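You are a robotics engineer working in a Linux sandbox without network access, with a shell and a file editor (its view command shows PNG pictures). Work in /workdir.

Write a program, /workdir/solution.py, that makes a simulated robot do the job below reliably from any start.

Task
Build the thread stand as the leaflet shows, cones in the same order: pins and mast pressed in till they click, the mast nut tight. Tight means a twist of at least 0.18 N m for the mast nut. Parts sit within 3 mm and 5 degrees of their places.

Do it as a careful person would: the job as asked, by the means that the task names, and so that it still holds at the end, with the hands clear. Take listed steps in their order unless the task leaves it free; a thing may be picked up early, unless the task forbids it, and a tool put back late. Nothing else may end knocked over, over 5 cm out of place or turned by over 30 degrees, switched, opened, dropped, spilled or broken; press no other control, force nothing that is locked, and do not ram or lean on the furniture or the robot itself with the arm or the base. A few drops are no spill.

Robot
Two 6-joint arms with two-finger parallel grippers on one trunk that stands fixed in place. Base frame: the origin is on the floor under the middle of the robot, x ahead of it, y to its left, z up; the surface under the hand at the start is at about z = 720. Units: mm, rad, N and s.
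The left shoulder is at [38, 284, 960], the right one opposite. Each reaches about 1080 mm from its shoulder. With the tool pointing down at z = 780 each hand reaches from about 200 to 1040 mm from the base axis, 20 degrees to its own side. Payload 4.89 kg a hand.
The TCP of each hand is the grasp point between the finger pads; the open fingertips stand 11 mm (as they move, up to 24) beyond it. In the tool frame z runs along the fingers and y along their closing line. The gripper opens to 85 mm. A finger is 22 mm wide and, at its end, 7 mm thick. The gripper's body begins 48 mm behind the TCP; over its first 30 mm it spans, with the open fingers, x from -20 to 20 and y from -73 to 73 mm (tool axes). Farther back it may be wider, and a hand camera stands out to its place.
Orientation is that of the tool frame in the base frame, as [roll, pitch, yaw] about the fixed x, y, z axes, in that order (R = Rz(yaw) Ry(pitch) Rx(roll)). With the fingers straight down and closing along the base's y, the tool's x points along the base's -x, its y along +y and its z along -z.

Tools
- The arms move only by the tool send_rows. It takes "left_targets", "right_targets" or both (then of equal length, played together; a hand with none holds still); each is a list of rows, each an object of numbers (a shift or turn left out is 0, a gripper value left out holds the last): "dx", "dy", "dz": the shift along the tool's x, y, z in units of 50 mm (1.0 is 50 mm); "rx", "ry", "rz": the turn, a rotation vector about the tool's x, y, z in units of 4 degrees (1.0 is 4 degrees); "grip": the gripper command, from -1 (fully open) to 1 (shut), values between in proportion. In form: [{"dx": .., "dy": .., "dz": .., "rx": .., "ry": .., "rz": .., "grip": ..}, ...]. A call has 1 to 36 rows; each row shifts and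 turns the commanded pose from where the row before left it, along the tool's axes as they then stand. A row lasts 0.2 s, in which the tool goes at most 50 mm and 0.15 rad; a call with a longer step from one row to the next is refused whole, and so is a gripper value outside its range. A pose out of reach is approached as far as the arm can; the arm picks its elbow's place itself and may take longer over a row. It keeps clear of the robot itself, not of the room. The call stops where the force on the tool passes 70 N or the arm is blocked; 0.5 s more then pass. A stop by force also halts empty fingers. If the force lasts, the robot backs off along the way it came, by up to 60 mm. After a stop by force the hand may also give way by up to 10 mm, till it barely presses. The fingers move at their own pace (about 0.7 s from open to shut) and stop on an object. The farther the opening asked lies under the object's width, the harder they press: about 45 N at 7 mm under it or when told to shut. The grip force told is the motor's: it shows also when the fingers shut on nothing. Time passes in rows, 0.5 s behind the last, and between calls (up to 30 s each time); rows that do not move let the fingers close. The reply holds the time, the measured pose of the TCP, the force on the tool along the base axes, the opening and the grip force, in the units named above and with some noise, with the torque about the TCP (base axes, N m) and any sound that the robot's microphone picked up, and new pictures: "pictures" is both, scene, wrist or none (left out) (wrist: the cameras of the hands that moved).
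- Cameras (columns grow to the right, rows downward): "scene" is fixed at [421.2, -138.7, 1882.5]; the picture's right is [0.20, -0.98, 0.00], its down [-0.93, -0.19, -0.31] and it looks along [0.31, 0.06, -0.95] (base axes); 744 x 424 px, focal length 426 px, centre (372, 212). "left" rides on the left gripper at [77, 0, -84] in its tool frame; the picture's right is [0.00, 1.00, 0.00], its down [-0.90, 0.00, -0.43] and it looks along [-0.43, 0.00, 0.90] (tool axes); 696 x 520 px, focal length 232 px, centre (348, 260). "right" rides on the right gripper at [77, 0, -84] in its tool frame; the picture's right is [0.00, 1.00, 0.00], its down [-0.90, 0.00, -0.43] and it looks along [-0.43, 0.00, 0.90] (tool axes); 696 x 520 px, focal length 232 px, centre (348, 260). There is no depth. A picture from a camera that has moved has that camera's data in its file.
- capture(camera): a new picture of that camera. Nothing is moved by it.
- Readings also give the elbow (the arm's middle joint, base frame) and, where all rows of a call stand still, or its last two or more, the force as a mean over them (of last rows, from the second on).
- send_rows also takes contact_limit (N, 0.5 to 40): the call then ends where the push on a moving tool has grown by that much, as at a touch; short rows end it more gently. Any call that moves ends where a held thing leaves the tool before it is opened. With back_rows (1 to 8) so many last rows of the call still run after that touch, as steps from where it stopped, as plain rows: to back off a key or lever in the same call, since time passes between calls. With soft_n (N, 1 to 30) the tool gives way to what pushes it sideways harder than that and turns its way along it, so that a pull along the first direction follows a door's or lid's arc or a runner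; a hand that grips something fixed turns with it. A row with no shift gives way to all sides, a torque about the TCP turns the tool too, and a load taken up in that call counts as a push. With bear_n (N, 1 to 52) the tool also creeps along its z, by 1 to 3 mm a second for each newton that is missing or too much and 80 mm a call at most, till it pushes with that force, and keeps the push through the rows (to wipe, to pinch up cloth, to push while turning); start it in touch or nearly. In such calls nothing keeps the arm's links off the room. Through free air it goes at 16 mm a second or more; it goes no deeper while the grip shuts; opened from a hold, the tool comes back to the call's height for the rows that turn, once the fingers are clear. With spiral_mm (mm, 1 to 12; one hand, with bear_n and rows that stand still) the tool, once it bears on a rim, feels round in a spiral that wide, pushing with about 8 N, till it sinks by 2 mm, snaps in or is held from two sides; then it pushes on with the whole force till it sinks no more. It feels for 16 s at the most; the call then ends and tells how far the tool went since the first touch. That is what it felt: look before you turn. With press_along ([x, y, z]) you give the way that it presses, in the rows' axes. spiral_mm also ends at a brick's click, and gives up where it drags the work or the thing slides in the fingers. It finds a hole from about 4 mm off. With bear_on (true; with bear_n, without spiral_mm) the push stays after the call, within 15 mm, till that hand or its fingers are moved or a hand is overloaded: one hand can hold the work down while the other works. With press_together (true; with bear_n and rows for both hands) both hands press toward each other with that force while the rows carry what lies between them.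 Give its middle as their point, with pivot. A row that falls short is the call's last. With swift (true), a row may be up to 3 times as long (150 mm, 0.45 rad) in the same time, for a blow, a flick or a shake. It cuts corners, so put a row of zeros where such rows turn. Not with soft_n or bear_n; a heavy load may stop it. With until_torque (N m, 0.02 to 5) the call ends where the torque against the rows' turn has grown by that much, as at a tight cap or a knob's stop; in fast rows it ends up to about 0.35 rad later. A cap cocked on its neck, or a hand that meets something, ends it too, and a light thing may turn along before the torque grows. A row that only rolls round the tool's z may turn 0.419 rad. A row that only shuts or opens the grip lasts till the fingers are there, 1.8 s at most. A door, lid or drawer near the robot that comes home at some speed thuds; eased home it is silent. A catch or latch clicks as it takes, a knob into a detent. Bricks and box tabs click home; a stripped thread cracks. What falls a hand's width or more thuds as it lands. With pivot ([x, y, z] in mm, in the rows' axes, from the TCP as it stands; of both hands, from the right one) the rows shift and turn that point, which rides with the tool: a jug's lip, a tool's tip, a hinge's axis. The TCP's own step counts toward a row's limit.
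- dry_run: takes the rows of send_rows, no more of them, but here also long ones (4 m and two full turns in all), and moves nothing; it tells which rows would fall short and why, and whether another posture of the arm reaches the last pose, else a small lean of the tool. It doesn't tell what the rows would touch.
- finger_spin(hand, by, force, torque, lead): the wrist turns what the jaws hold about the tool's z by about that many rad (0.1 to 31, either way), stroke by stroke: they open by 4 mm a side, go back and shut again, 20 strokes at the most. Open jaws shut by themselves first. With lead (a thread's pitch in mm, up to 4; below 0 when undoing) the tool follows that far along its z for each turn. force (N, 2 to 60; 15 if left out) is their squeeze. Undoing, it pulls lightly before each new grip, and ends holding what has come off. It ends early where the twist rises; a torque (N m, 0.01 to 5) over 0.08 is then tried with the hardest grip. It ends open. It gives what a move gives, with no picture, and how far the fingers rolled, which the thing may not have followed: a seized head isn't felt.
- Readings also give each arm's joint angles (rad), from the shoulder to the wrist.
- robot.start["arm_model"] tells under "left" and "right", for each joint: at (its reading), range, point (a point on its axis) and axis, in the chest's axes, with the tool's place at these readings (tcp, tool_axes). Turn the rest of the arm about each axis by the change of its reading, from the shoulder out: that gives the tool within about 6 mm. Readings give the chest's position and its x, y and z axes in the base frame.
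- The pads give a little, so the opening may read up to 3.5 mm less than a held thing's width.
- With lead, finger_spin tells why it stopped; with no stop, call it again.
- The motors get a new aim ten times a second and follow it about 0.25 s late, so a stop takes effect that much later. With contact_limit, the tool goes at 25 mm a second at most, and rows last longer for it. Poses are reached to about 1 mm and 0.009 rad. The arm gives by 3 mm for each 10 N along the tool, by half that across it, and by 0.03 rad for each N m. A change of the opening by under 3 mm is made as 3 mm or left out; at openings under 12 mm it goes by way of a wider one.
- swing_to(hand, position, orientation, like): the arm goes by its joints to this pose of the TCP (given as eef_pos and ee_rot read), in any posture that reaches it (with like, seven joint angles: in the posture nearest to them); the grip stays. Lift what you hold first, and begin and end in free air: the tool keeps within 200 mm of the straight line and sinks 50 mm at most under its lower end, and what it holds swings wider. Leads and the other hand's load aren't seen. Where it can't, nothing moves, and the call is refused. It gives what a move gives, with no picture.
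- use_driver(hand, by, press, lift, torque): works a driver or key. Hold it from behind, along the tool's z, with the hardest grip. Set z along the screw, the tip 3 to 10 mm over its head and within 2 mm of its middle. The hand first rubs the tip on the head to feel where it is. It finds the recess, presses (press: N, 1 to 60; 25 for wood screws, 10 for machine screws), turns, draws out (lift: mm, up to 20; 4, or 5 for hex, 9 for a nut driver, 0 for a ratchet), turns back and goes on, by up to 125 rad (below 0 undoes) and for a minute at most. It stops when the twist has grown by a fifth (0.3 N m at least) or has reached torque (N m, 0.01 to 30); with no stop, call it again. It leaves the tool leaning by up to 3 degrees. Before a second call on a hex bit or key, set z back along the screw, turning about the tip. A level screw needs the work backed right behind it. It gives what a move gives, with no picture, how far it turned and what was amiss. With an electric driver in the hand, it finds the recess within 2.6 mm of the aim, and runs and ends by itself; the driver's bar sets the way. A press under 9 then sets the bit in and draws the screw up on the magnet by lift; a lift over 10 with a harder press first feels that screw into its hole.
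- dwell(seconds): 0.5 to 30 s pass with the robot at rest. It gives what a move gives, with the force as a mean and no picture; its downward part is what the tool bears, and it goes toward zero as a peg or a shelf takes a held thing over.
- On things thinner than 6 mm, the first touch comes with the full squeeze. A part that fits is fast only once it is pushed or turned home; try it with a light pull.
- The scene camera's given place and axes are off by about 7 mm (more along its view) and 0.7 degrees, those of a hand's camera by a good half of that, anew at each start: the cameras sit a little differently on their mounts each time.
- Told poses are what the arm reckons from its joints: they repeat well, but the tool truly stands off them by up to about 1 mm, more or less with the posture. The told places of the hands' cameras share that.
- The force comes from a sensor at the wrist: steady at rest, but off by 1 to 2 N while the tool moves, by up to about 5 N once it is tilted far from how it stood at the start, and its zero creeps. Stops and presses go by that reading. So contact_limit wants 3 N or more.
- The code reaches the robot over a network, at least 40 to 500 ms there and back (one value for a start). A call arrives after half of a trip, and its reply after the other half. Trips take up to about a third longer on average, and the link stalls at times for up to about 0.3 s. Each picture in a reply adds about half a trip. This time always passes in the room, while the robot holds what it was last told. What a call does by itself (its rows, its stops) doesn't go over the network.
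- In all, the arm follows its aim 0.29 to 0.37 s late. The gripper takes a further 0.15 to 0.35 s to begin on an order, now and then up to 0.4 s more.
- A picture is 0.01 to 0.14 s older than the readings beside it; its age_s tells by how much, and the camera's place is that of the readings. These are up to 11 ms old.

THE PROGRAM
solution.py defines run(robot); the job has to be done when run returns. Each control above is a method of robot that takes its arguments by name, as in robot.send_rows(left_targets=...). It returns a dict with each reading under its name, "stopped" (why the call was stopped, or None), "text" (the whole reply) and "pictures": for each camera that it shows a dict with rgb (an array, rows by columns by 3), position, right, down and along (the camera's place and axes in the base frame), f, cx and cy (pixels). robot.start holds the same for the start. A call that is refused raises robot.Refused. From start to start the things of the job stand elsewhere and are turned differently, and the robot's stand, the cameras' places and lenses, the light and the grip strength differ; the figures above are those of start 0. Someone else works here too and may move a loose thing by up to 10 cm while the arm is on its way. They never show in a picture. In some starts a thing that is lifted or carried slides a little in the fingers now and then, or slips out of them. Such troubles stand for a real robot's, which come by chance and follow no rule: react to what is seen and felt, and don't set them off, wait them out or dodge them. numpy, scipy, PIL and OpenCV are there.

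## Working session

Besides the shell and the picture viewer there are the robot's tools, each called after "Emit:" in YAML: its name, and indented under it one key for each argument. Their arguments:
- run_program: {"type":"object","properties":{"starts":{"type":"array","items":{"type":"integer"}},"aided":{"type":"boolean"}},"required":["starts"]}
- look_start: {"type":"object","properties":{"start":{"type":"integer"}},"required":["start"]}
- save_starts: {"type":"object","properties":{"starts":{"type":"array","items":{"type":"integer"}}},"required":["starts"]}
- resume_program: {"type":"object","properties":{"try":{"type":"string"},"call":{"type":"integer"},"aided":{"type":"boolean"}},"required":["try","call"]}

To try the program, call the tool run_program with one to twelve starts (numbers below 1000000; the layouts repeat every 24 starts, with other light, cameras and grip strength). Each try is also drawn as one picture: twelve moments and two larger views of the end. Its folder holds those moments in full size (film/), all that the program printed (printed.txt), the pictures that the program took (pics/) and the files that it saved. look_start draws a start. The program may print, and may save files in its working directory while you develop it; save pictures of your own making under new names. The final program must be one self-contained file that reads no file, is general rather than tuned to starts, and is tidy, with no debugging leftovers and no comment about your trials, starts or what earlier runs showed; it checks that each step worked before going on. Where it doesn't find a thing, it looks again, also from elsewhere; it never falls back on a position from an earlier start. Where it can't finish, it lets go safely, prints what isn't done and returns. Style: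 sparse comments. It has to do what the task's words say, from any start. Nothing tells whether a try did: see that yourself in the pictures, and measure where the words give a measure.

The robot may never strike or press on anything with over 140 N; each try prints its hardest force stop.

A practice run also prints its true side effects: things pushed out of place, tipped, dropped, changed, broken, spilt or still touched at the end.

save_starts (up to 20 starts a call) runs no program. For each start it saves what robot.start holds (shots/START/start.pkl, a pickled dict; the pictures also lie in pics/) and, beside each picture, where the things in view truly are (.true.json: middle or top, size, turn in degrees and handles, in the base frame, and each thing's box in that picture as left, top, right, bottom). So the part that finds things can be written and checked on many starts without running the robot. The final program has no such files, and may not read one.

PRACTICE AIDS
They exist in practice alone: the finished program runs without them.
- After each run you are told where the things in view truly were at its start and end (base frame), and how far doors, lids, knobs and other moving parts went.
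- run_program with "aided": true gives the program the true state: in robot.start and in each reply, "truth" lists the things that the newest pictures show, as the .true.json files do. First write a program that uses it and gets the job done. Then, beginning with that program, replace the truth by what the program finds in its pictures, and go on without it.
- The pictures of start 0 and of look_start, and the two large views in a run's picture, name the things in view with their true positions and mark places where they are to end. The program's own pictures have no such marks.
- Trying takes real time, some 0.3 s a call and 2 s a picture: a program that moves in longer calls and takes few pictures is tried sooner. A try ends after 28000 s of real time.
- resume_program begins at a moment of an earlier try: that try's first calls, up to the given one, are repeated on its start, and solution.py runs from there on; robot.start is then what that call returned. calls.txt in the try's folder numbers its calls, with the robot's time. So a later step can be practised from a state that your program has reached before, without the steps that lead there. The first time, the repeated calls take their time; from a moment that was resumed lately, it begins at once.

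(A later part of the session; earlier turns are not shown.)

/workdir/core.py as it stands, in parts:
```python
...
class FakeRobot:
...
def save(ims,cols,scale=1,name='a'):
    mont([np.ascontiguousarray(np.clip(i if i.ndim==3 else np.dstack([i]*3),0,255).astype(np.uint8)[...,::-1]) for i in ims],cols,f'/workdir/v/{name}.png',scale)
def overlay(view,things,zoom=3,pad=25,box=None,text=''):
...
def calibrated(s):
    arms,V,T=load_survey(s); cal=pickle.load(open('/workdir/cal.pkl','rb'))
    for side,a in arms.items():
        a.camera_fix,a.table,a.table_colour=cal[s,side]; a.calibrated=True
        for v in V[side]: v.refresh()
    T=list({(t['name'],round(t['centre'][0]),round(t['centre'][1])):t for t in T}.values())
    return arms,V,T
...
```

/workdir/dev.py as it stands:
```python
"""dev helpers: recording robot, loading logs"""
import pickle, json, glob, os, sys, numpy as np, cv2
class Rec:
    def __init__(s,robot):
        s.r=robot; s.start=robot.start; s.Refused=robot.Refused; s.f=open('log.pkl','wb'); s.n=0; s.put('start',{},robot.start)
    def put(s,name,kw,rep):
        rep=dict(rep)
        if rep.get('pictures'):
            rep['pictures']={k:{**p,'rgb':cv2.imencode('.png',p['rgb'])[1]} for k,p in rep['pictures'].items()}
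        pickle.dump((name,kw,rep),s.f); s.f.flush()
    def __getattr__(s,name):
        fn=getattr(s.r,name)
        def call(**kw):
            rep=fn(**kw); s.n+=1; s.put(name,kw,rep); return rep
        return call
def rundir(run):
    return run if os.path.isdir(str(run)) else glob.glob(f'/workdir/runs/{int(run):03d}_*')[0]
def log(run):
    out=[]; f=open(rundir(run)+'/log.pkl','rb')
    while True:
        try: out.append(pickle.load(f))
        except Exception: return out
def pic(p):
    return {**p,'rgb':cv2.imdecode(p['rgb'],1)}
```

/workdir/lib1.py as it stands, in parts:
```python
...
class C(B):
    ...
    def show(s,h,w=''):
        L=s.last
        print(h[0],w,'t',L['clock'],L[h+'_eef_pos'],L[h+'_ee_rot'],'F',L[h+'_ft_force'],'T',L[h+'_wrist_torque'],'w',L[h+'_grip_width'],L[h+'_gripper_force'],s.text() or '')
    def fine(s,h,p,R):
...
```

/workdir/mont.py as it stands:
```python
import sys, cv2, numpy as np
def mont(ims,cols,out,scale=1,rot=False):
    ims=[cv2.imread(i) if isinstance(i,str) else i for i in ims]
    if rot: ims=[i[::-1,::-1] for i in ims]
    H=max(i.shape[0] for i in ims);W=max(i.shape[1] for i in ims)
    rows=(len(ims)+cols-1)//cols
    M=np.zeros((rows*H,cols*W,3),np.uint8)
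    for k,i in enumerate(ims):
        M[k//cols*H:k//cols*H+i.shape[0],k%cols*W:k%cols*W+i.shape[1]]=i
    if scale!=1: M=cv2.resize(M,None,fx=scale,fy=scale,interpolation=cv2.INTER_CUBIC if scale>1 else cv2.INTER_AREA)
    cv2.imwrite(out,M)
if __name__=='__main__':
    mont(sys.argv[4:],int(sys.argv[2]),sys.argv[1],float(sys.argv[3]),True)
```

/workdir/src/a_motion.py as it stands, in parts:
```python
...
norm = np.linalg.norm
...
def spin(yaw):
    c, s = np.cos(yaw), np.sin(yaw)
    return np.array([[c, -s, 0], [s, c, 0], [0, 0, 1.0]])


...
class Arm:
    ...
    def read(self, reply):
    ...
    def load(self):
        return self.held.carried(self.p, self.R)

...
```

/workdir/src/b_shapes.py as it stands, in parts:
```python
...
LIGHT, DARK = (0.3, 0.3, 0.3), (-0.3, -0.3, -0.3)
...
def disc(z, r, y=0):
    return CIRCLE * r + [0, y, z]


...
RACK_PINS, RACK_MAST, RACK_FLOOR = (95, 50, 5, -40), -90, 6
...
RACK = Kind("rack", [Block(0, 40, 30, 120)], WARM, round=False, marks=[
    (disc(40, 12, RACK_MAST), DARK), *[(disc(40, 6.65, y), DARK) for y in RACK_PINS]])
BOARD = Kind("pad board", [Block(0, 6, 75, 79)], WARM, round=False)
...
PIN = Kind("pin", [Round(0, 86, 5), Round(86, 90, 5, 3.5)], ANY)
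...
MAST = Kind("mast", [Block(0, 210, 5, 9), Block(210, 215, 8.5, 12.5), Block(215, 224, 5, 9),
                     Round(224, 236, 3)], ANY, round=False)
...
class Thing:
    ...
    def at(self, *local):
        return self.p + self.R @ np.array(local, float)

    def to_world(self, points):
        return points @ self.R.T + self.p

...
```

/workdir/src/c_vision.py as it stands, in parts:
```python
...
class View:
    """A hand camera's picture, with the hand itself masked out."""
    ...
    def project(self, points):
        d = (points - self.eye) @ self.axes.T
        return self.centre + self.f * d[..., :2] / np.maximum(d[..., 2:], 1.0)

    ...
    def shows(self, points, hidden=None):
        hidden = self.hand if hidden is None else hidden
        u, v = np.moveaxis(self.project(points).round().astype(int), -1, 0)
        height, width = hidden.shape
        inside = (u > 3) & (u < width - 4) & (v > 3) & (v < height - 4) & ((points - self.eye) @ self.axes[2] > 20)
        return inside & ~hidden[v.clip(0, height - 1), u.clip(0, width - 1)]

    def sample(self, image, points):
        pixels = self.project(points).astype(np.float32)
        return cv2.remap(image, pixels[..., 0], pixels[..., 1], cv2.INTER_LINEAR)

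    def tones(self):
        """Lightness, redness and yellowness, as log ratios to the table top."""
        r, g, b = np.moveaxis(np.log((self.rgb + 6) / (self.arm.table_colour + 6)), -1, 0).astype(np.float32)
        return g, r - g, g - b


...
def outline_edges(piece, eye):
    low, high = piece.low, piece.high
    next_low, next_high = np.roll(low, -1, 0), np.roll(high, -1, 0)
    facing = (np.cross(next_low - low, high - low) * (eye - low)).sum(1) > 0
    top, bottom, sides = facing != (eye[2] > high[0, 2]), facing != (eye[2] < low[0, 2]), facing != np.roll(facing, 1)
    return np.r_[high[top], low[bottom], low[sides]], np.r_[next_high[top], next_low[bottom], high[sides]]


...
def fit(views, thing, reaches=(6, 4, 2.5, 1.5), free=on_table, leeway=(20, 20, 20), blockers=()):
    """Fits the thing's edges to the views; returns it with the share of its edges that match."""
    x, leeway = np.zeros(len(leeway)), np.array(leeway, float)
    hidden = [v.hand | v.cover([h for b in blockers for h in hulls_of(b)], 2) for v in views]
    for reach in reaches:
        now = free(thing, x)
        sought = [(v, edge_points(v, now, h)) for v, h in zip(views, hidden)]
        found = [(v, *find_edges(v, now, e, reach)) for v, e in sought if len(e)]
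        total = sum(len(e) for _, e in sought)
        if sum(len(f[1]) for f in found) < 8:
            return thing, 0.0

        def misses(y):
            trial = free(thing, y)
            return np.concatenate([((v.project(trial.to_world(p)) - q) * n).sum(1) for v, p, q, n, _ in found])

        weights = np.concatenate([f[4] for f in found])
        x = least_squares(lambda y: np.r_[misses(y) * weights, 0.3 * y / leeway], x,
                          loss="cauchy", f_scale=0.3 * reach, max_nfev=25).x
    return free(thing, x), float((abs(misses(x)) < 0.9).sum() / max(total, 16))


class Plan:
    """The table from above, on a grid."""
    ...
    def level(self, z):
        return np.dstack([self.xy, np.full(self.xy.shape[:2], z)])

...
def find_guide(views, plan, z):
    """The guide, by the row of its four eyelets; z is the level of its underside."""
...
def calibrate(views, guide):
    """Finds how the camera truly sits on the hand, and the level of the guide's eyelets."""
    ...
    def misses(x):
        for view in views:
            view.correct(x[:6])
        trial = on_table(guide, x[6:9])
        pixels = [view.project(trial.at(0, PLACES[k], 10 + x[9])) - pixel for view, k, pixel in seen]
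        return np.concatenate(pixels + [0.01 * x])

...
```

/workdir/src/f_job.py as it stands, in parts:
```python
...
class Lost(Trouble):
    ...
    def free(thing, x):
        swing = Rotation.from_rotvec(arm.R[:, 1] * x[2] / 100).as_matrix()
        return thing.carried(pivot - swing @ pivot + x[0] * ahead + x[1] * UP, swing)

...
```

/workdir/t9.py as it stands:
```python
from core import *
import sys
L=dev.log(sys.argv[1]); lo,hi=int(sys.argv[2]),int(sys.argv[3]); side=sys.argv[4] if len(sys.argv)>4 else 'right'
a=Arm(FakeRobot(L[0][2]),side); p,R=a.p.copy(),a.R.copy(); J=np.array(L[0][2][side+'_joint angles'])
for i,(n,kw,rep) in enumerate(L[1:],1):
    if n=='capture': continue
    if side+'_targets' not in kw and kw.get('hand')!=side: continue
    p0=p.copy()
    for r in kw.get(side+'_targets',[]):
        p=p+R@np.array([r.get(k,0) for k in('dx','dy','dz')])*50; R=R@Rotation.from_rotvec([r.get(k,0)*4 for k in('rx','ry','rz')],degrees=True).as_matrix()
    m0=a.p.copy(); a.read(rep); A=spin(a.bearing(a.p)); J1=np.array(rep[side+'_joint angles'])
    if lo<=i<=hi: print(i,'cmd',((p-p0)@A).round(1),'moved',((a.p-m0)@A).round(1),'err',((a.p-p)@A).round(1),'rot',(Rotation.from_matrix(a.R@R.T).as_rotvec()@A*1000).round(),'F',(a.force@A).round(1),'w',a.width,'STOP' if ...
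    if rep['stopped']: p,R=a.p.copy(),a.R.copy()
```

```bash
cd /workdir; awk '$1>139' runs/016_start24/notes.txt | grep -v "locate base" | cut -c1-150; tail -n 4 runs/016_start26/notes.txt
```

```text
140 push [ 794.2 -137.1  800.5] [ 0.3 -0.1  0.1] True
143 verify pin [1.1 0.8 0. ] 0.88
143 ==== pad 0.06 right 135
146 locate pad [-1.1 -0.2  0. ] 0.00 0.83
148 locate pad [-0.1 -0.4  0. ] 0.00 0.93
151 grasp pad right [ 700.1 -450.   754.8   -0.5    0. ] [ 1.3 -0.4  1.9] 45.20 6.50 [ 0.1 -0.2  2.2]
157 load pad [-0.  0. -0.] 0.41 [ 10.8  -0.  -12.9] -9.83 0.63 45.20
163 lower [ 0.3  0.2 11.3] [0.3 0.3 0.4] 0
166 verify pad [0.8 0.3 0. ] 0.92
166 ==== pad 0.06 right 55
168 locate pad [-0.8 -0.5  0. ] 0.00 0.89
170 locate pad [-0.3  0.   0. ] 0.00 0.87
173 grasp pad right [ 676.4 -363.   754.8   -0.1    0. ] [ 0.1 -1.3  1.1] 44.80 8.10 [-0.2  0.3  2.5]
179 load pad [-0.5 -0.  -0. ] 0.38 [  9.1  -0.  -10.9] -8.07 0.68 44.80
182 lower [ 1.1  0.2 71.4] [ 0.   0.4 -0.4] 0
183 spiral [ 0.7  1.9 12. ] [0.5 0.6 1.4] stopped in row 3 (right hand): it sank and bears again, or is held from two sides; the commanded pose is now
186 verify pad [ 0.  -0.3  0. ] 0.89
186 ==== pad 0.08 right -55
188 locate pad [-0.4 -1.3  0. ] 0.00 0.75
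190 locate pad [-0.3  0.3  0. ] 0.00 0.88
193 grasp pad right [ 783.2 -427.5  754.8   -0.4    0. ] [-0.  -0.   0.7] 44.80 7.70 [-0.4 -0.1  2. ]
199 load pad [-0.2  0.  -0. ] 0.35 [ 8.  -0.  -9.6] -5.95 0.63 44.80
201 lower [ 0.5  0.2 74. ] [-0.2  1.   0.2] 0
202 spiral [ 0.2  0.2 12.5] [0.2 0.1 1.5] stopped in row 3 (right hand): it sank and bears again, or is held from two sides; the commanded pose is now
205 verify pad [ 0.3 -0.1  0. ] 0.89
205 ==== pad 0.08 right -135
207 locate pad [-1.2 -0.7  0. ] 0.00 0.82
209 locate pad [ 0.2 -0.1  0. ] 0.00 0.87
212 grasp pad right [ 759.5 -340.7  754.8   -0.1    0. ] [-0.1  0.2  1.1] 45.20 6.80 [0.6 0.5 2.6]
218 load pad [-0.2 -0.  -0. ] 0.43 [  9.7   0.  -11.3] -9.57 0.56 45.20
221 lower [ 0.3 -0.5 73.4] [ 0.2  1.  -0.3] 0
222 spiral [ 0.1 -0.2 12. ] [-0.7 -0.5  1.6] stopped in row 3 (right hand): it sank and bears again, or is held from two sides; the commanded pose is 
225 verify pad [-0.1 -0.3  0. ] 0.86
225 ==== holder 0.02 left 135
229 locate holder [-0.9 -0.   0. ] 0.00 0.97
231 locate holder [-0.4 -0.2  0. ] 0.00 0.89
234 grasp holder left [654.7 273.9 769.4  -0.    0. ] [-0.7  1.4  0.1] 23.20 50.70 [-0.4 -0.7  0.8]
240 load holder [ 0.4 -0.  -0. ] 0.55 [ 1.3 -0.  -2.7] 3.17 0.64 23.20
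242 lower [-1.1  0.2 -0.3] [ 0.2 -0.2  0.7] 0
245 verify holder [-1.3 -0.3  0. ] 0.48
245 ==== holder 0.03 right -135
249 locate holder [-0.8 -0.3  0. ] 0.00 0.91
251 locate holder [-0.2 -0.2  0. ] 0.00 0.95
254 grasp holder right [ 604.1 -104.5  769.4    0.3    0. ] [ 0.6 -0.4  0.5] 23.60 50.60 [0.4 0.6 0.9]
260 load holder [-0.5 -0.  -0. ] 0.85 [ 0.6 -0.  -1.3] -0.46 0.92 23.60
266 lower [0.4 0.3 0. ] [ 0.4 -0.3  0.5] 0
269 verify holder [0.1 0.3 0. ] 0.60
269 ==== holder 0.83 right 55
272 locate holder [-1.  -0.5  0. ] 0.00 1.00
274 locate holder [-0.6 -0.3  0. ] 0.00 0.93
277 grasp holder right [ 900.2 -103.6  770.9   -0.1    0.2] [ 0.3 -0.2 -0.1] 23.90 50.60 [ 0.1 -0.2  0.2]
283 load holder [-0. -0. -0.] 0.58 [ 1.6  0.  -1.2] -2.30 0.89 23.90
285 lower [-0.1 -1.  -0. ] [-0.7 -0.2  3.4] 0
288 verify holder [ 0.1 -0.6  0. ] 0.68
288 ==== holder 6.16 right -55
291 locate holder [-2.2 -0.8  0. ] 0.00 0.89
293 locate holder [-0.  -0.1  0. ] 0.00 0.85
296 grasp holder right [1025.9   -5.   770.8    0.4    0.7] [0.1 0.3 0.1] 23.60 50.70 [ 0.  -1.5  0.9]
302 load holder [ 0.1 -0.  -0. ] 0.86 [-0.2 -0.  -0.1] 1.84 0.88 23.60
308 lower [ 0.   0.3 -0.5] [-0.5 -1.   1.2] 0
311 verify holder [0.3 0.2 0. ] 0.70
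311 ==== brown cone 0.01 left 135
315 locate brown cone [-0.5 -0.5  0. ] 0.00 0.95
317 locate brown cone [0.1 0.2 0. ] 0.00 0.94
320 grasp brown cone left [821.9 182.5 845.   -0.1   0. ] [ 0.3 -1.1 -0. ] 29.30 50.90 [-0.4  0.5  0.4]
326 load brown cone [ 0.9  0.  -0. ] 0.66 [-1.4 -0.  -0.5] 2.51 0.68 29.30
328 lower [-0.   0.5 -0.4] [-0.4  0.3  2.8] 0
331 verify brown cone [0.  0.4 0. ] 0.92
331 ==== blue cone 0.13 left 55
334 locate blue cone [-0.5 -0.4  0. ] 0.00 0.99
336 locate blue cone [ 0.  -0.4  0. ] 0.00 0.94
339 grasp blue cone left [769.4 434.6 845.    0.2   0. ] [0.5 0.5 0.4] 28.50 51.30 [0.2 0.3 1. ]
345 load blue cone [1.1 0.  0. ] 0.66 [ 0.6 -0.  -0.8] 1.08 0.68 28.50
349 lower [ 0.2 -0.5 -0.4] [-0.2  0.2  0.5] 0
352 verify blue cone [ 0.6 -0.7  0. ] 0.89
352 ==== yellow cone 2.11 left -55
355 locate yellow cone [-0.5 -0.5  0. ] 0.00 0.94
357 locate yellow cone [-0.6 -0.3  0. ] 0.00 0.93
360 grasp yellow cone left [1034.9  326.2  847.4    0.1    0.5] [ 0.1  0.7 -0.8] 28.90 51.20 [-0.4 -1.8  0.7]
366 load yellow cone [ 0.9 -0.  -0. ] 0.66 [ 1.4  0.  -0.8] 0.80 0.66 28.90
369 lower [ 0.  -0.3 -0.2] [ 0.8 -0.7  1.6] 0
372 verify yellow cone [ 0.8 -1.1  0. ] 0.85
372 ==== white cone 2.11 left -135
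375 locate white cone [-0.6 -0.9  0. ] 0.00 0.95
377 locate white cone [-0.2 -0.1  0. ] 0.00 0.91
380 grasp white cone left [1005.9  172.8  847.4   -0.     0.5] [-0.3  0.3 -0.1] 28.90 50.90 [-0.5 -1.2  1.2]
386 load white cone [ 0.2 -0.  -0. ] 0.69 [ 1.1  0.  -0.8] 0.14 0.81 28.90
389 lower [1.  0.5 0.2] [ 0.  -1.1  0.5] 0
392 verify white cone [1.6 0.6 0. ] 0.84
392 ==== mast 3.18 right 0
395 locate rack [ 1.  -0.7  0. ] 0.03 0.89
397 locate rack [-0.6 -0.   0. ] -0.13 0.91
400 grasp mast right [ 920.9 -434.5  900.8    0.     0.8] [ 0.5 -0.1  0.3] 17.90 50.70 [ 0.  -2.7  0.5]
406 load mast [-0. -0. -0.] 1.00 [ 1.3 -0.  -1.9] -1.42 0.95 17.90
409 lower [ 0.2 -0.3  0.9] [-0.7 -3.1  0.2] 0
410 push [785.2 -79.  914.3] [ 0.1 -3.1  1. ] False
421 push [796.3 -78.  999.3] [-1.   0.3  1.3] True
423 ==== guide 0.25 right 0
426 locate guide [-0.5 -0.4  0. ] 0.06 1.00
428 locate guide [ 0.2 -0.4  0. ] -0.16 0.83
431 grasp guide right [681.  -98.5 756.    1.5   0. ] [-1.1  0.  -0.4] 22.00 51.20 [-0.4  0.4  0.6]
437 load guide [-0.2  0.  -0. ] 0.65 [ 0.6 -0.  -2.1] -2.37 0.78 22.00
443 lower [ 0.3 -1.3  6.8] [-0.8 -2.7 -0.1] 0
444 spiral [ 0.2 -2.4 -0.2] [2.  1.8 0.8] stopped in row 3 (right hand): it sank and bears again, or is held from two sides; the commanded pose is now
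447 verify guide [ 0.4 -2.2  0. ] 0.76
447 ==== nut 0.01 right 0
450 locate nut [ 0.3 -0.9  0. ] 0.00 0.89
452 locate nut [-1.  -0.2  0. ] 0.00 0.80
455 grasp nut right [ 840.3 -599.9  746.7   -0.4    0. ] [ 0.4 -0.2 -0.8] 27.40 50.90 [0.2 0.4 0.4]
460 load nut [-0.3  0.  -0. ] 0.80 [ 5.2  0.  -5.3] -6.98 0.92 27.40
466 lower [ 0.  -0.9  5.6] [-0.7  0.  -0.3] 0
467 spin [796.7 -79.8 993.6] -2.35 None 9, 0.01, 0.01]
right_grip_width: 41.0
right_gripper_force: 0.0
right_joint angles: [0.265, 0.824, 0.0, 0.778, 1.587, 1.567, 2.615]
right_elbow: [359.1, -331.1, 1248.9]
chest position: [-0.1, 0.2, 960.1]
chest axes: [[1.0, 0.0, 0.0], [0.0, 1.0, 0.0], [0.0, 0.0, 1.0]]
fingers rolled: 12.008
strokes: 5
468 spin [796.5 -80.1 991.4] -1.79 None 04, 0.0, 0.01]
right_grip_width: 41.0
right_gripper_force: 0.1
right_joint angles: [0.264, 0.812, 0.0, 0.806, 1.618, 1.562, 2.053]
right_elbow: [356.0, -332.9, 1251.9]
chest position: [-0.1, 0.2, 960.1]
chest axes: [[1.0, 0.0, 0.0], [0.0, 1.0, 0.0], [0.0, 0.0, 1.0]]
fingers rolled: 12.008
strokes: 5
469 spin [796.  -80.4 990.6] -1.22 None 1, -0.07, 0.01]
right_grip_width: 41.0
right_gripper_force: 0.1
right_joint angles: [0.26, 0.801, 0.0, 0.831, 1.641, 1.552, 1.485]
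right_elbow: [353.0, -334.9, 1255.8]
chest position: [-0.1, 0.2, 960.1]
chest axes: [[1.0, 0.0, 0.0], [0.0, 1.0, 0.0], [0.0, 0.0, 1.0]]
fingers rolled: 12.008
strokes: 5
470 spin [795.9 -80.4 990.6] 1.03 the twist at the wrist rose to the torque asked for 2
right_joint angles: [0.262, 0.803, 0.0, 0.827, 1.637, 1.555, -0.768]
right_elbow: [354.1, -334.0, 1255.0]
chest position: [-0.1, 0.2, 960.1]
chest axes: [[1.0, 0.0, 0.0], [0.0, 1.0, 0.0], [0.0, 0.0, 1.0]]
fingers rolled: 1.798
strokes: 3
stopped: the twist at the wrist rose to the torque asked for
472 verify nut [-0.2 -1.7  0. ] 0.84
113 verify pin [-0.6 -1.2  0. ] 0.83
113 ==== pin 1.55 right 55
116 locate rack [-0.1  0.3  0. ] 1.19 0.62
118 locate rack [-0.6 -0.1  0. ] 0.77 0.45
```

View /workdir/runs/016_start24/film.png

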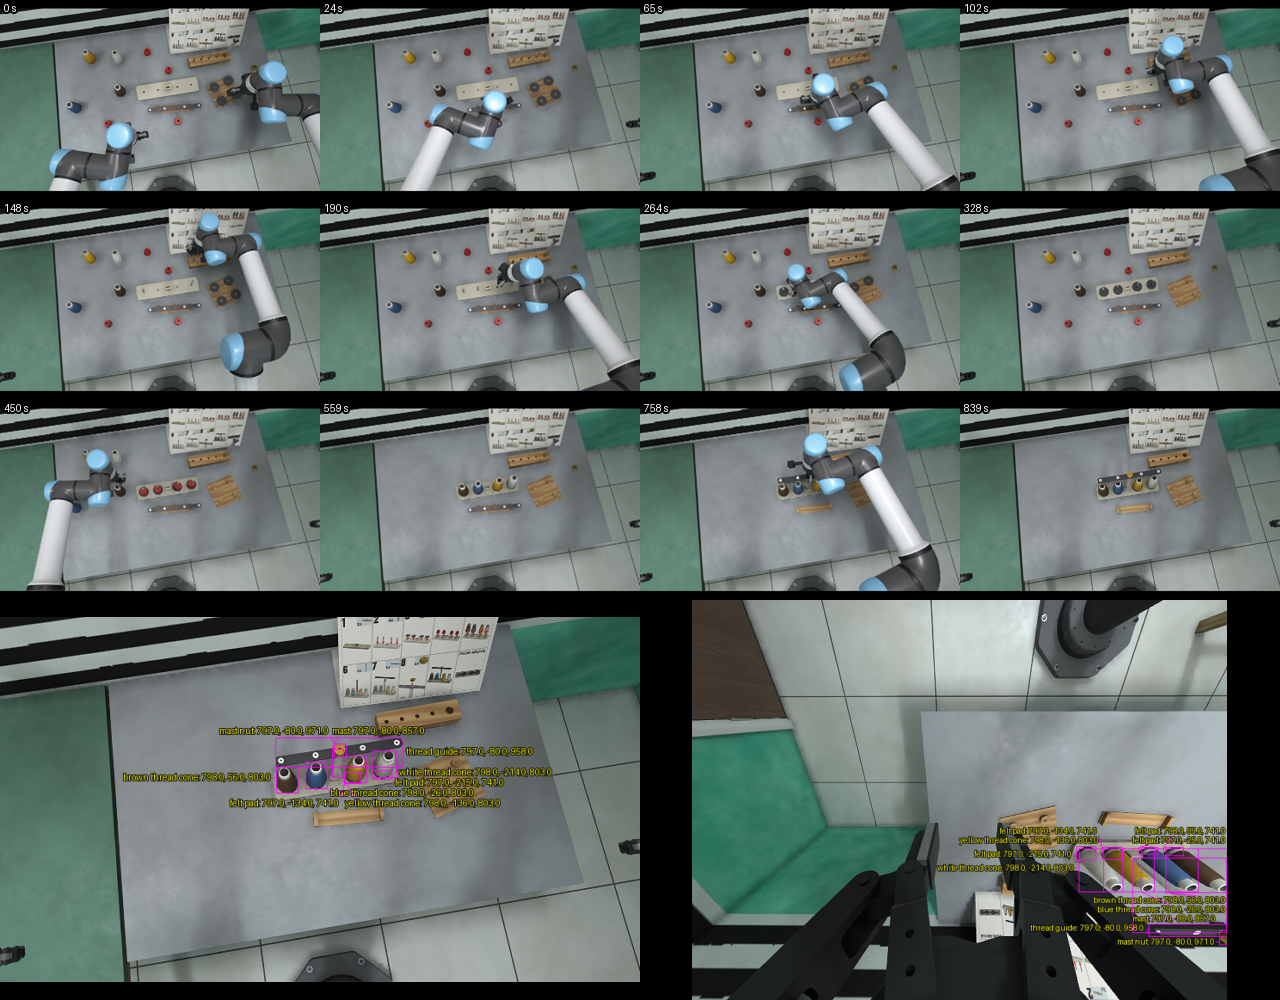

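```bash
cd /workdir && ls -l --time-style=full-iso runs/016_start24/pics/*.png | awk '{print $7,$9}' | sed 's/\.[0-9]* .*pics\// /' | awk 'NR%6==0' | tr '\n' ';'; echo; python t9.py 16 173 186 | cut -c1-170 | sed 's/  */ /g'; python - <<'E'
from core import *
L=dev.log('/workdir/runs/016_start24')
print(L[182][2]['stopped'], L[183][2]['stopped'], {k:v for k,v in L[183][2].items() if not k.startswith(('left','right','text','chest','truth'))})
ims=[]
for i in (170,174,179,186):
    p=dev.pic(L[i][2]['pictures']['right']); ims.append(p['rgb'][::-1,::-1][130:430,198:498])
    print(i,[(t['centre'],t.get('tilt')) for t in L[i][2]['truth'] if 'pad' in t['name']])
L=dev.log('/workdir/runs/016_start26')
for i in (116,118): ims.append(dev.pic(L[i][2]['pictures']['right'])['rgb'][::-1,::-1][130:430,198:498])
save(ims,3,2)
E
```

```text
00:00:00 012_left.png;00:00:00 028_left.png;00:00:00 050_right.png;00:00:00 067_right.png;00:00:00 093_right.png;00:00:00 120_right.png;00:00:00 147_right.png;00:00:00 171_right.png;00:00:00 196_right.png;00:00:00 218_right.png;00:00:00 239_right.png;00:00:00 263_left.png;00:00:00 284_right.png;00:00:00 309_right.png;00:00:00 329_right.png;00:00:00 355_left.png;00:00:00 375_left.png;00:00:00 397_left.png;00:00:00 418_left.png;00:00:00 439_right.png;00:00:00 473_right.png;00:00:00 498_right.png;
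stopped in row 1 (right hand): the force on the tool changed by as much as was asked; the commanded pose now lies on the row's line, as far along as the tool got stopped in row 3 (right hand): it sank and bears again, or is held from two sides; the commanded pose is now the measured one {'stopped': 'stopped in row 3 (right hand): it sank and bears again, or is held from two sides; the commanded pose is now the measured one', 'clock': 263.7, 'the right tool went since the first touch': [0.3, 1.8, 0.1], 'stopped in row 3 (right hand)': 'it sank and bears again, or is held from two sides; the commanded pose is now the measured one', 'pictures': {}}
170 [([677.0, -363.0, 741.0], 0), ([798.0, 55.0, 741.0], 0), ([760.0, -341.0, 741.0], 0), ([784.0, -428.0, 741.0], 0)]
174 [([677.0, -365.0, 741.0], 0), ([798.0, 55.0, 741.0], 0), ([760.0, -341.0, 741.0], 0), ([784.0, -428.0, 741.0], 0)]
179 [([797.0, -26.0, 831.0], 0), ([798.0, 55.0, 741.0], 0), ([760.0, -341.0, 741.0], 0), ([784.0, -428.0, 741.0], 0)]
186 [([797.0, -25.0, 741.0], 0), ([798.0, 55.0, 741.0], 0), ([760.0, -341.0, 741.0], 0), ([784.0, -428.0, 741.0], 0)]
```

View /workdir/v/a.png

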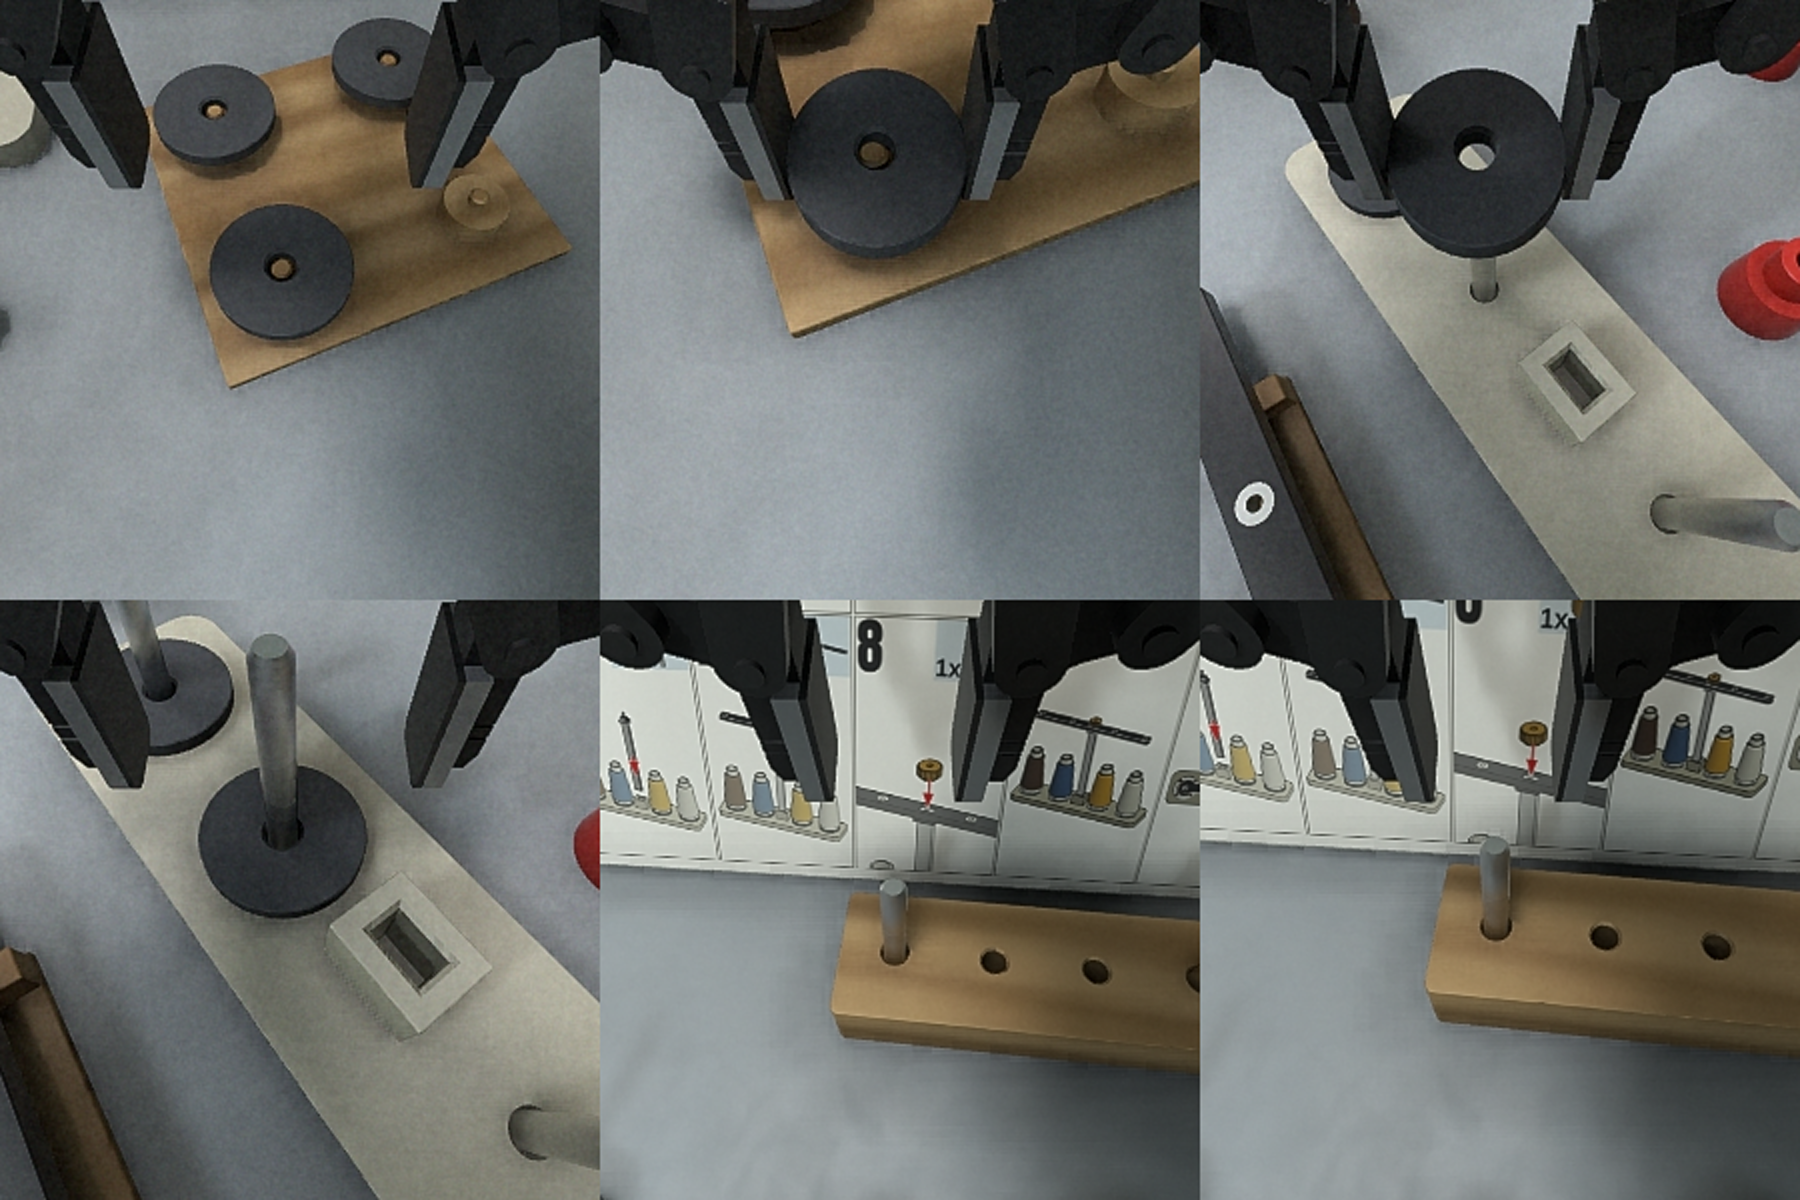

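```bash
cd /workdir && cat >> core.py <<'E'
def replay(run):
    """views of a dev run by call number, with the calibration that the run found"""
    L=dev.log(run if '/' in str(run) else glob.glob(f'/workdir/runs/{run}*')[0])
    arms={s:Arm(FakeRobot(L[0][2]),s) for s in ('left','right')}; V={}; lazy={}
    import copy
    for i,(name,kw,rep) in enumerate(L[1:],1):
        if name!='capture':
            for s in arms:
                if s+'_eef_pos' in rep: arms[s].read(rep)
        elif kw['camera'] in arms: lazy[i]=(rep['pictures'][kw['camera']],copy.copy(arms[kw['camera']]))
    cf=dev.rundir(run if '/' in str(run) else glob.glob(f'/workdir/runs/{run}*')[0])+'/cal.pkl'
    import os
    if os.path.exists(cf): cal=pickle.load(open(cf,'rb'))
    else:
        cal={}
        for s,a in arms.items():
            ids=[i for i in lazy if lazy[i][1].side==s][:10]; vs=[]
            for i in ids: v=View(dev.pic(lazy[i][0]),lazy[i][1]); v.arm=a; vs.append(v)
            P=Plan((700,0),(250,400),10).level(720); a.table_colour=np.median([np.median(v.sample(v.rgb,P)[v.shows(P)],0) for v in vs[:4]],0)
            fix,z=calibrate(vs[4:],find_guide(vs[:4],Plan(),738)); cal[s]=(fix,z-28,a.table_colour)
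        pickle.dump(cal,open(cf,'wb'))
    def view(i):
        p,a=lazy[i]; a.camera_fix,a.table,a.table_colour=cal[a.side]; a.calibrated=True
        return View(dev.pic(p),a)
    return L,view,np.mean([c[1] for c in cal.values()])
E
cat > t10.py <<'E'
from core import *
ims=[]
for run,ids,p,yaw in (('016_start26',(116,118),(929,-309),-.07),('016_start24',(57,395,397),(928,-345),.03),('015_start47',(111,),(975,-385),-.05)):
    L,view,z=replay(run)
    for i in ids:
        v=view(i); t,m=fit([v],Thing(RACK,np.r_[p,z],spin(yaw)))
        ims.append(overlay(v,[t],640,6,text=f'{run} {i} {t.p} {t.yaw:.3f} {m:.2f}'))
save(ims,3)
E
python t10.py
```

```text
(no output)
```

View /workdir/v/a.png

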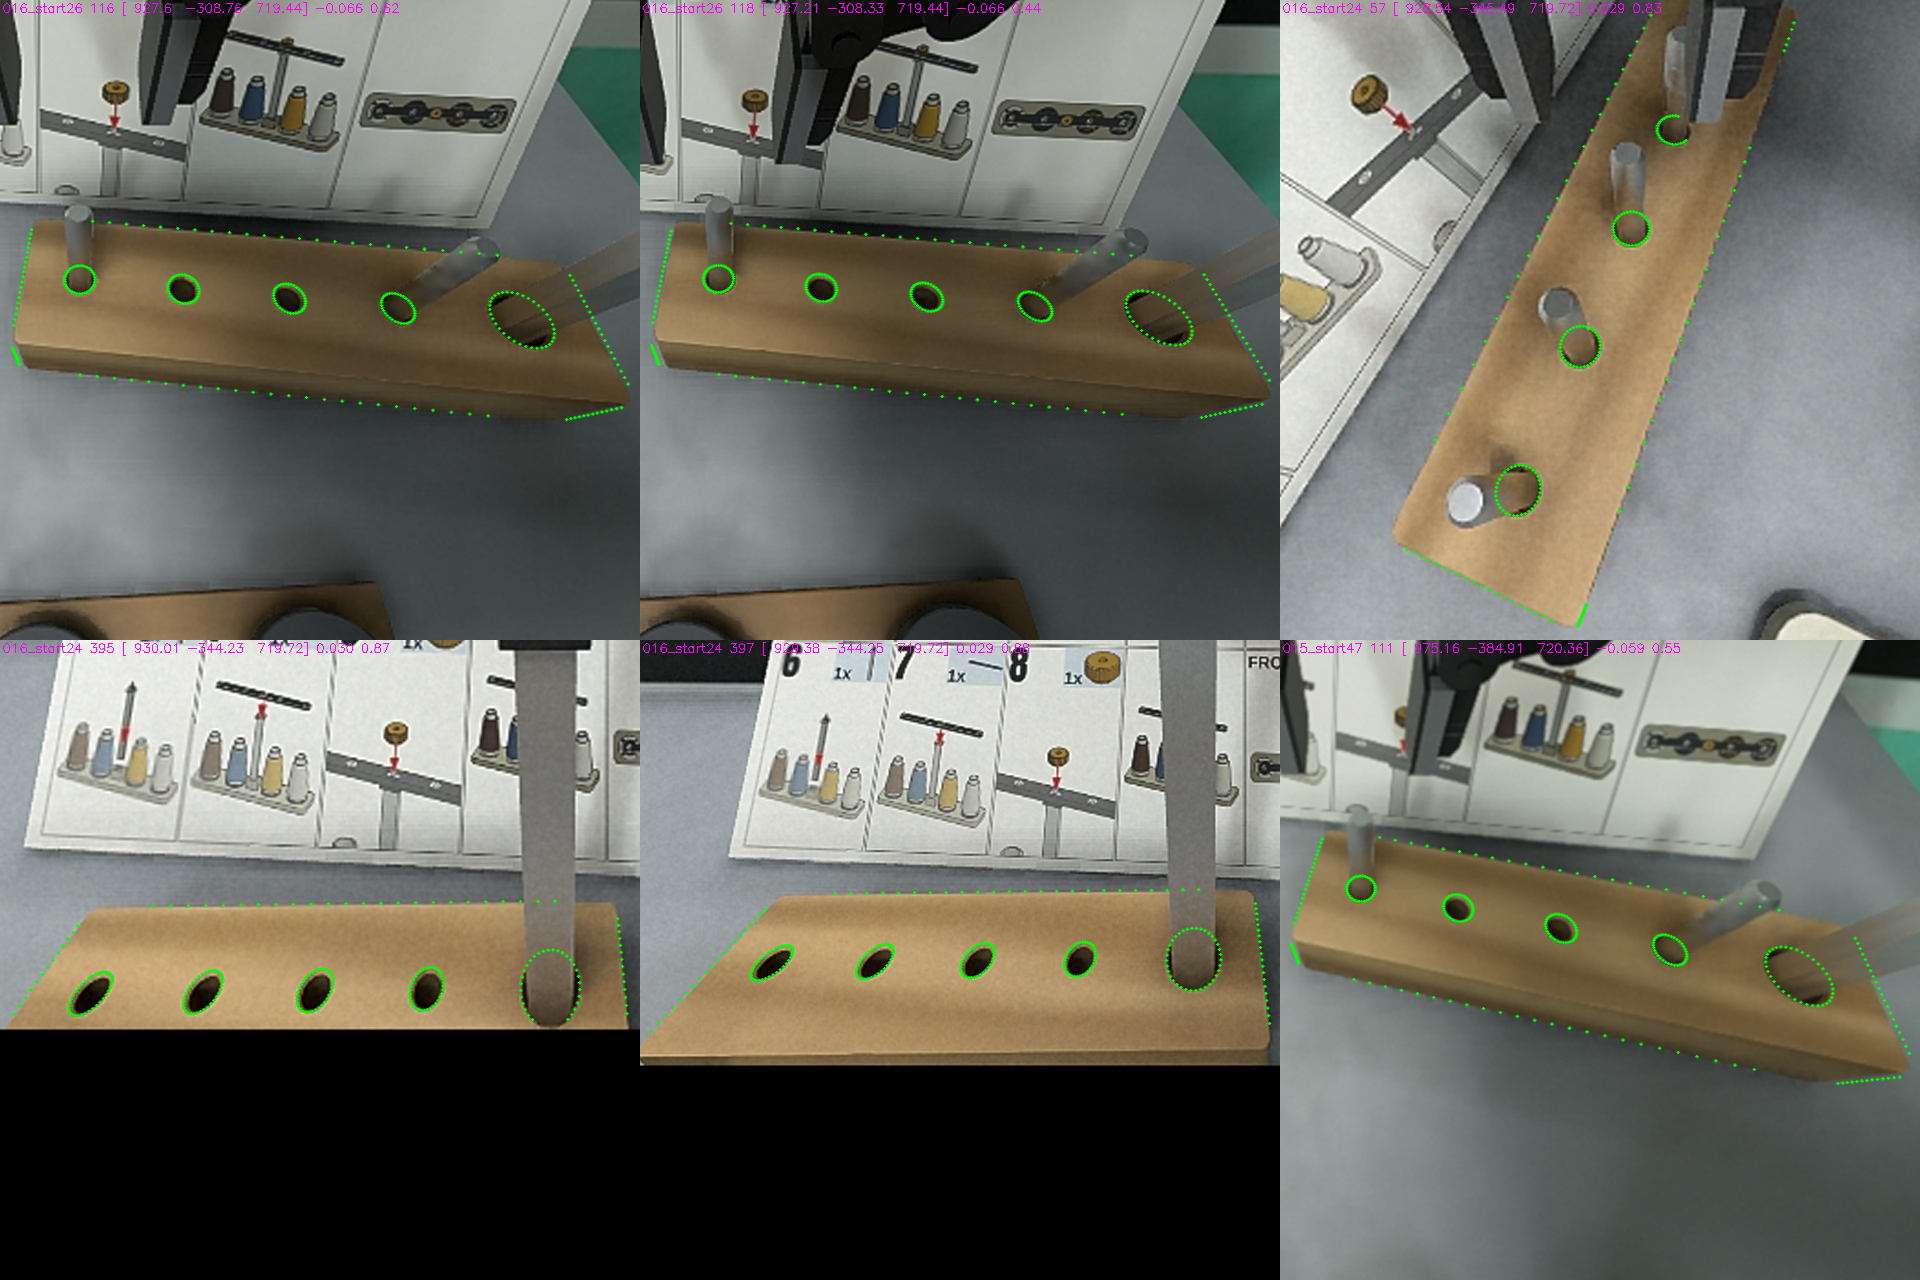

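```bash
cd /workdir && cat > t10.py <<'E'
from core import *
ims=[]
L,view,z=replay('016_start24')
print([i for i in range(398,len(L)) if L[i][0]=='capture'])
M=Thing(MAST,np.array([797,-80,738.5]))
for i in (406,437,447,460,472):
    v=view(i); c=v.project(M.at(0,0,228)) if i>406 else v.project(M.at(0,0,30))
    ims.append(overlay(v,[M],480,box=(*c,45),text=f'{i}'))
for i in (401,406,435):
    ims.append(cv2.resize(view(i).rgb[::-1,::-1][:,88:608],(480,480)))
save(ims,4)
E
python t10.py
```

```text
[401, 404, 406, 426, 428, 432, 435, 437, 447, 450, 452, 456, 460, 472]
```

View /workdir/v/a.png

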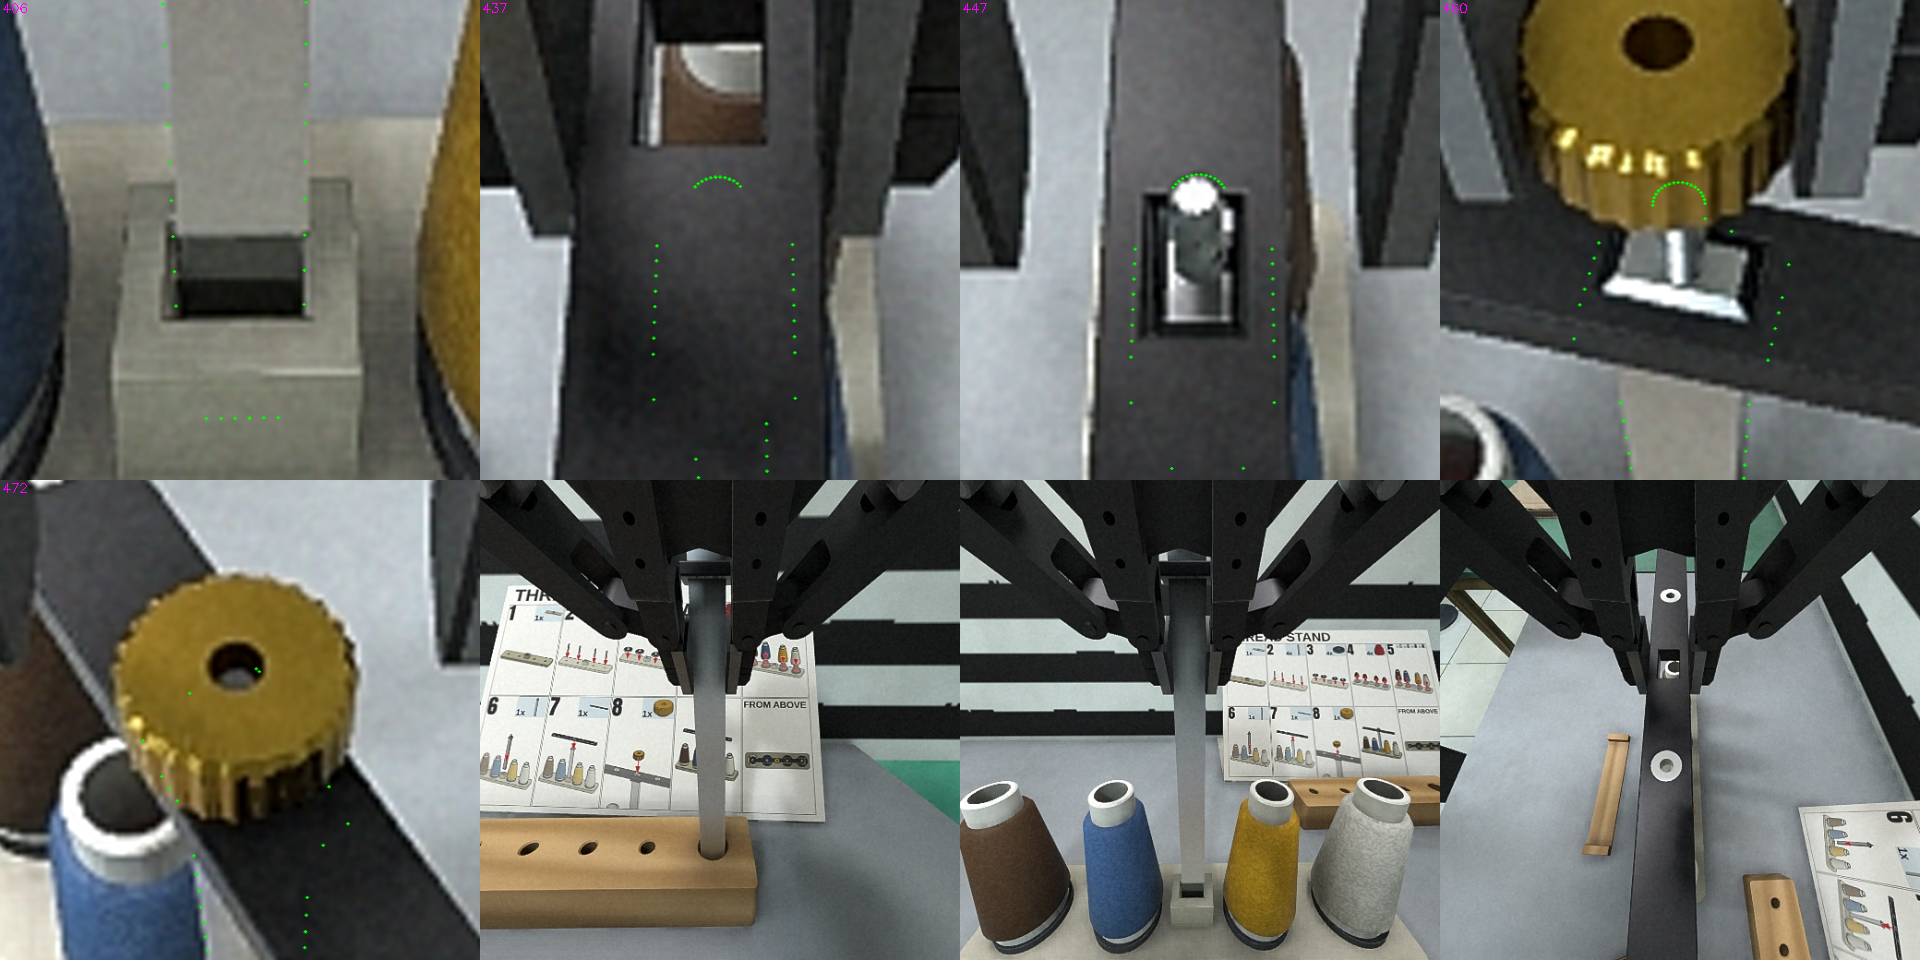

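```bash
cd /workdir && python - <<'E'
p='src/c_vision.py'; s=open(p).read()
s=s.replace('''    return free(thing, x), float((abs(misses(x)) < 0.9).sum() / max(total, 16))''','''    thing = free(thing, x)
    slack = np.concatenate([0.5 + 0.7 * v.f / norm(thing.to_world(p) - v.eye, axis=1) for v, p, *_ in found])
    return thing, float((abs(left_over) < slack).sum() / max(total, 16))''').replace('''    thing = free(thing, x)
    slack''','''    left_over, thing = misses(x), free(thing, x)
    slack''')
s=s.replace('''    return np.r_[high[top], low[bottom], low[sides]]''','''    sides &= isinstance(piece, Round) or high[0, 2] - low[0, 2] > 50
    return np.r_[high[top], low[bottom], low[sides]]''')
open(p,'w').write(s)
p='src/b_shapes.py'; s=open(p).read()
s=s.replace("(disc(40, 12, RACK_MAST), DARK), *[(disc(40, 6.65, y), DARK) for y in RACK_PINS]","(disc(39, 11.2, RACK_MAST), DARK), *[(disc(39, 5.8, y), DARK) for y in RACK_PINS]")
open(p,'w').write(s)
E
cat > t10.py <<'E'
from core import *
for run,ids,p,yaw in (('016_start26',(4,116,118),(929,-309),-.07),('016_start24',(29,31,33,55,57,82,104,395,397),(928,-345),.03),('015_start47',(88,109,111),(975,-385),-.05)):
    L,view,z=replay(run)
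    for i in ids:
        if L[i][0]!='capture': continue
        v=view(i); t,m=fit([v],Thing(RACK,np.r_[p,z],spin(yaw))); line=f'{run} {i} {t.p} {t.yaw:.3f} {m:.2f} '
        light=v.tones()[0]
        for y in RACK_PINS:
            pin,mm=fit([v],Thing(PIN,t.at(0,y,6)),(3,2,1.5),leeway=(2,2,2))
            h=v.sample(light,t.to_world(disc(39,2.5,y))[None]).mean()-np.median(v.sample(light,t.to_world(disc(40,12,y))[None]))
            line+=f'| {mm:.2f} {norm(pin.p-t.at(0,y,6)):.1f} {h:.1f} '
        print(line)
E
python t10.py
```

```text
016_start26 4 [ 925.75 -312.    719.44] -0.069 0.91 | 0.62 2.3 -0.7 | 0.70 8.3 -0.6 | 0.57 9.0 -0.5 | 0.56 6.4 0.0 
016_start26 116 [ 927.19 -308.12  719.44] -0.067 0.74 | 0.78 1.0 -0.4 | 0.42 0.3 -1.1 | 0.39 2.6 -1.1 | 0.68 0.6 -0.5 
016_start26 118 [ 926.55 -308.02  719.44] -0.068 0.57 | 0.70 1.4 -0.4 | 0.43 2.0 -1.1 | 0.37 0.6 -1.0 | 0.67 1.5 -0.5 
016_start24 33 [ 929.07 -344.2   719.72] 0.030 0.85 | 0.74 3.2 -0.5 | 0.69 0.4 -0.6 | 0.76 0.2 -0.5 | 0.77 1.8 -0.5 
016_start24 55 [ 928.34 -345.04  719.72] 0.035 0.74 | 0.93 2.0 -0.4 | 0.75 0.2 -0.3 | 0.75 0.6 -0.4 | 0.79 1.0 -0.4 
016_start24 57 [ 928.22 -345.65  719.72] 0.035 0.72 | 0.85 1.2 -0.4 | 0.95 2.5 -0.3 | 0.77 0.7 -0.3 | 0.76 1.0 -0.4 
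016_start24 395 [ 929.59 -344.47  719.72] 0.029 0.90 | 0.48 1.7 -2.3 | 0.56 1.5 -2.0 | 0.49 1.2 -1.9 | 0.51 1.0 -1.7 
016_start24 397 [ 928.98 -344.43  719.72] 0.028 0.91 | 0.41 0.8 -2.1 | 0.49 0.1 -1.9 | 0.53 2.1 -1.7 | 0.57 1.2 -1.7 
015_start47 88 [ 974.98 -383.94  720.36] -0.059 0.68 | 0.00 0.0 -0.9 | 0.40 3.3 -2.5 | 0.88 3.5 -0.6 | 0.98 1.5 -0.2 
015_start47 109 [ 975.   -384.77  720.36] -0.059 0.75 | 0.58 2.1 -0.4 | 0.36 1.3 -1.3 | 0.26 1.1 -1.1 | 0.61 0.6 -0.4 
015_start47 111 [ 974.69 -384.42  720.36] -0.059 0.75 | 0.61 2.3 -0.5 | 0.30 1.8 -1.1 | 0.17 0.5 -1.0 | 0.68 0.8 -0.4 
```

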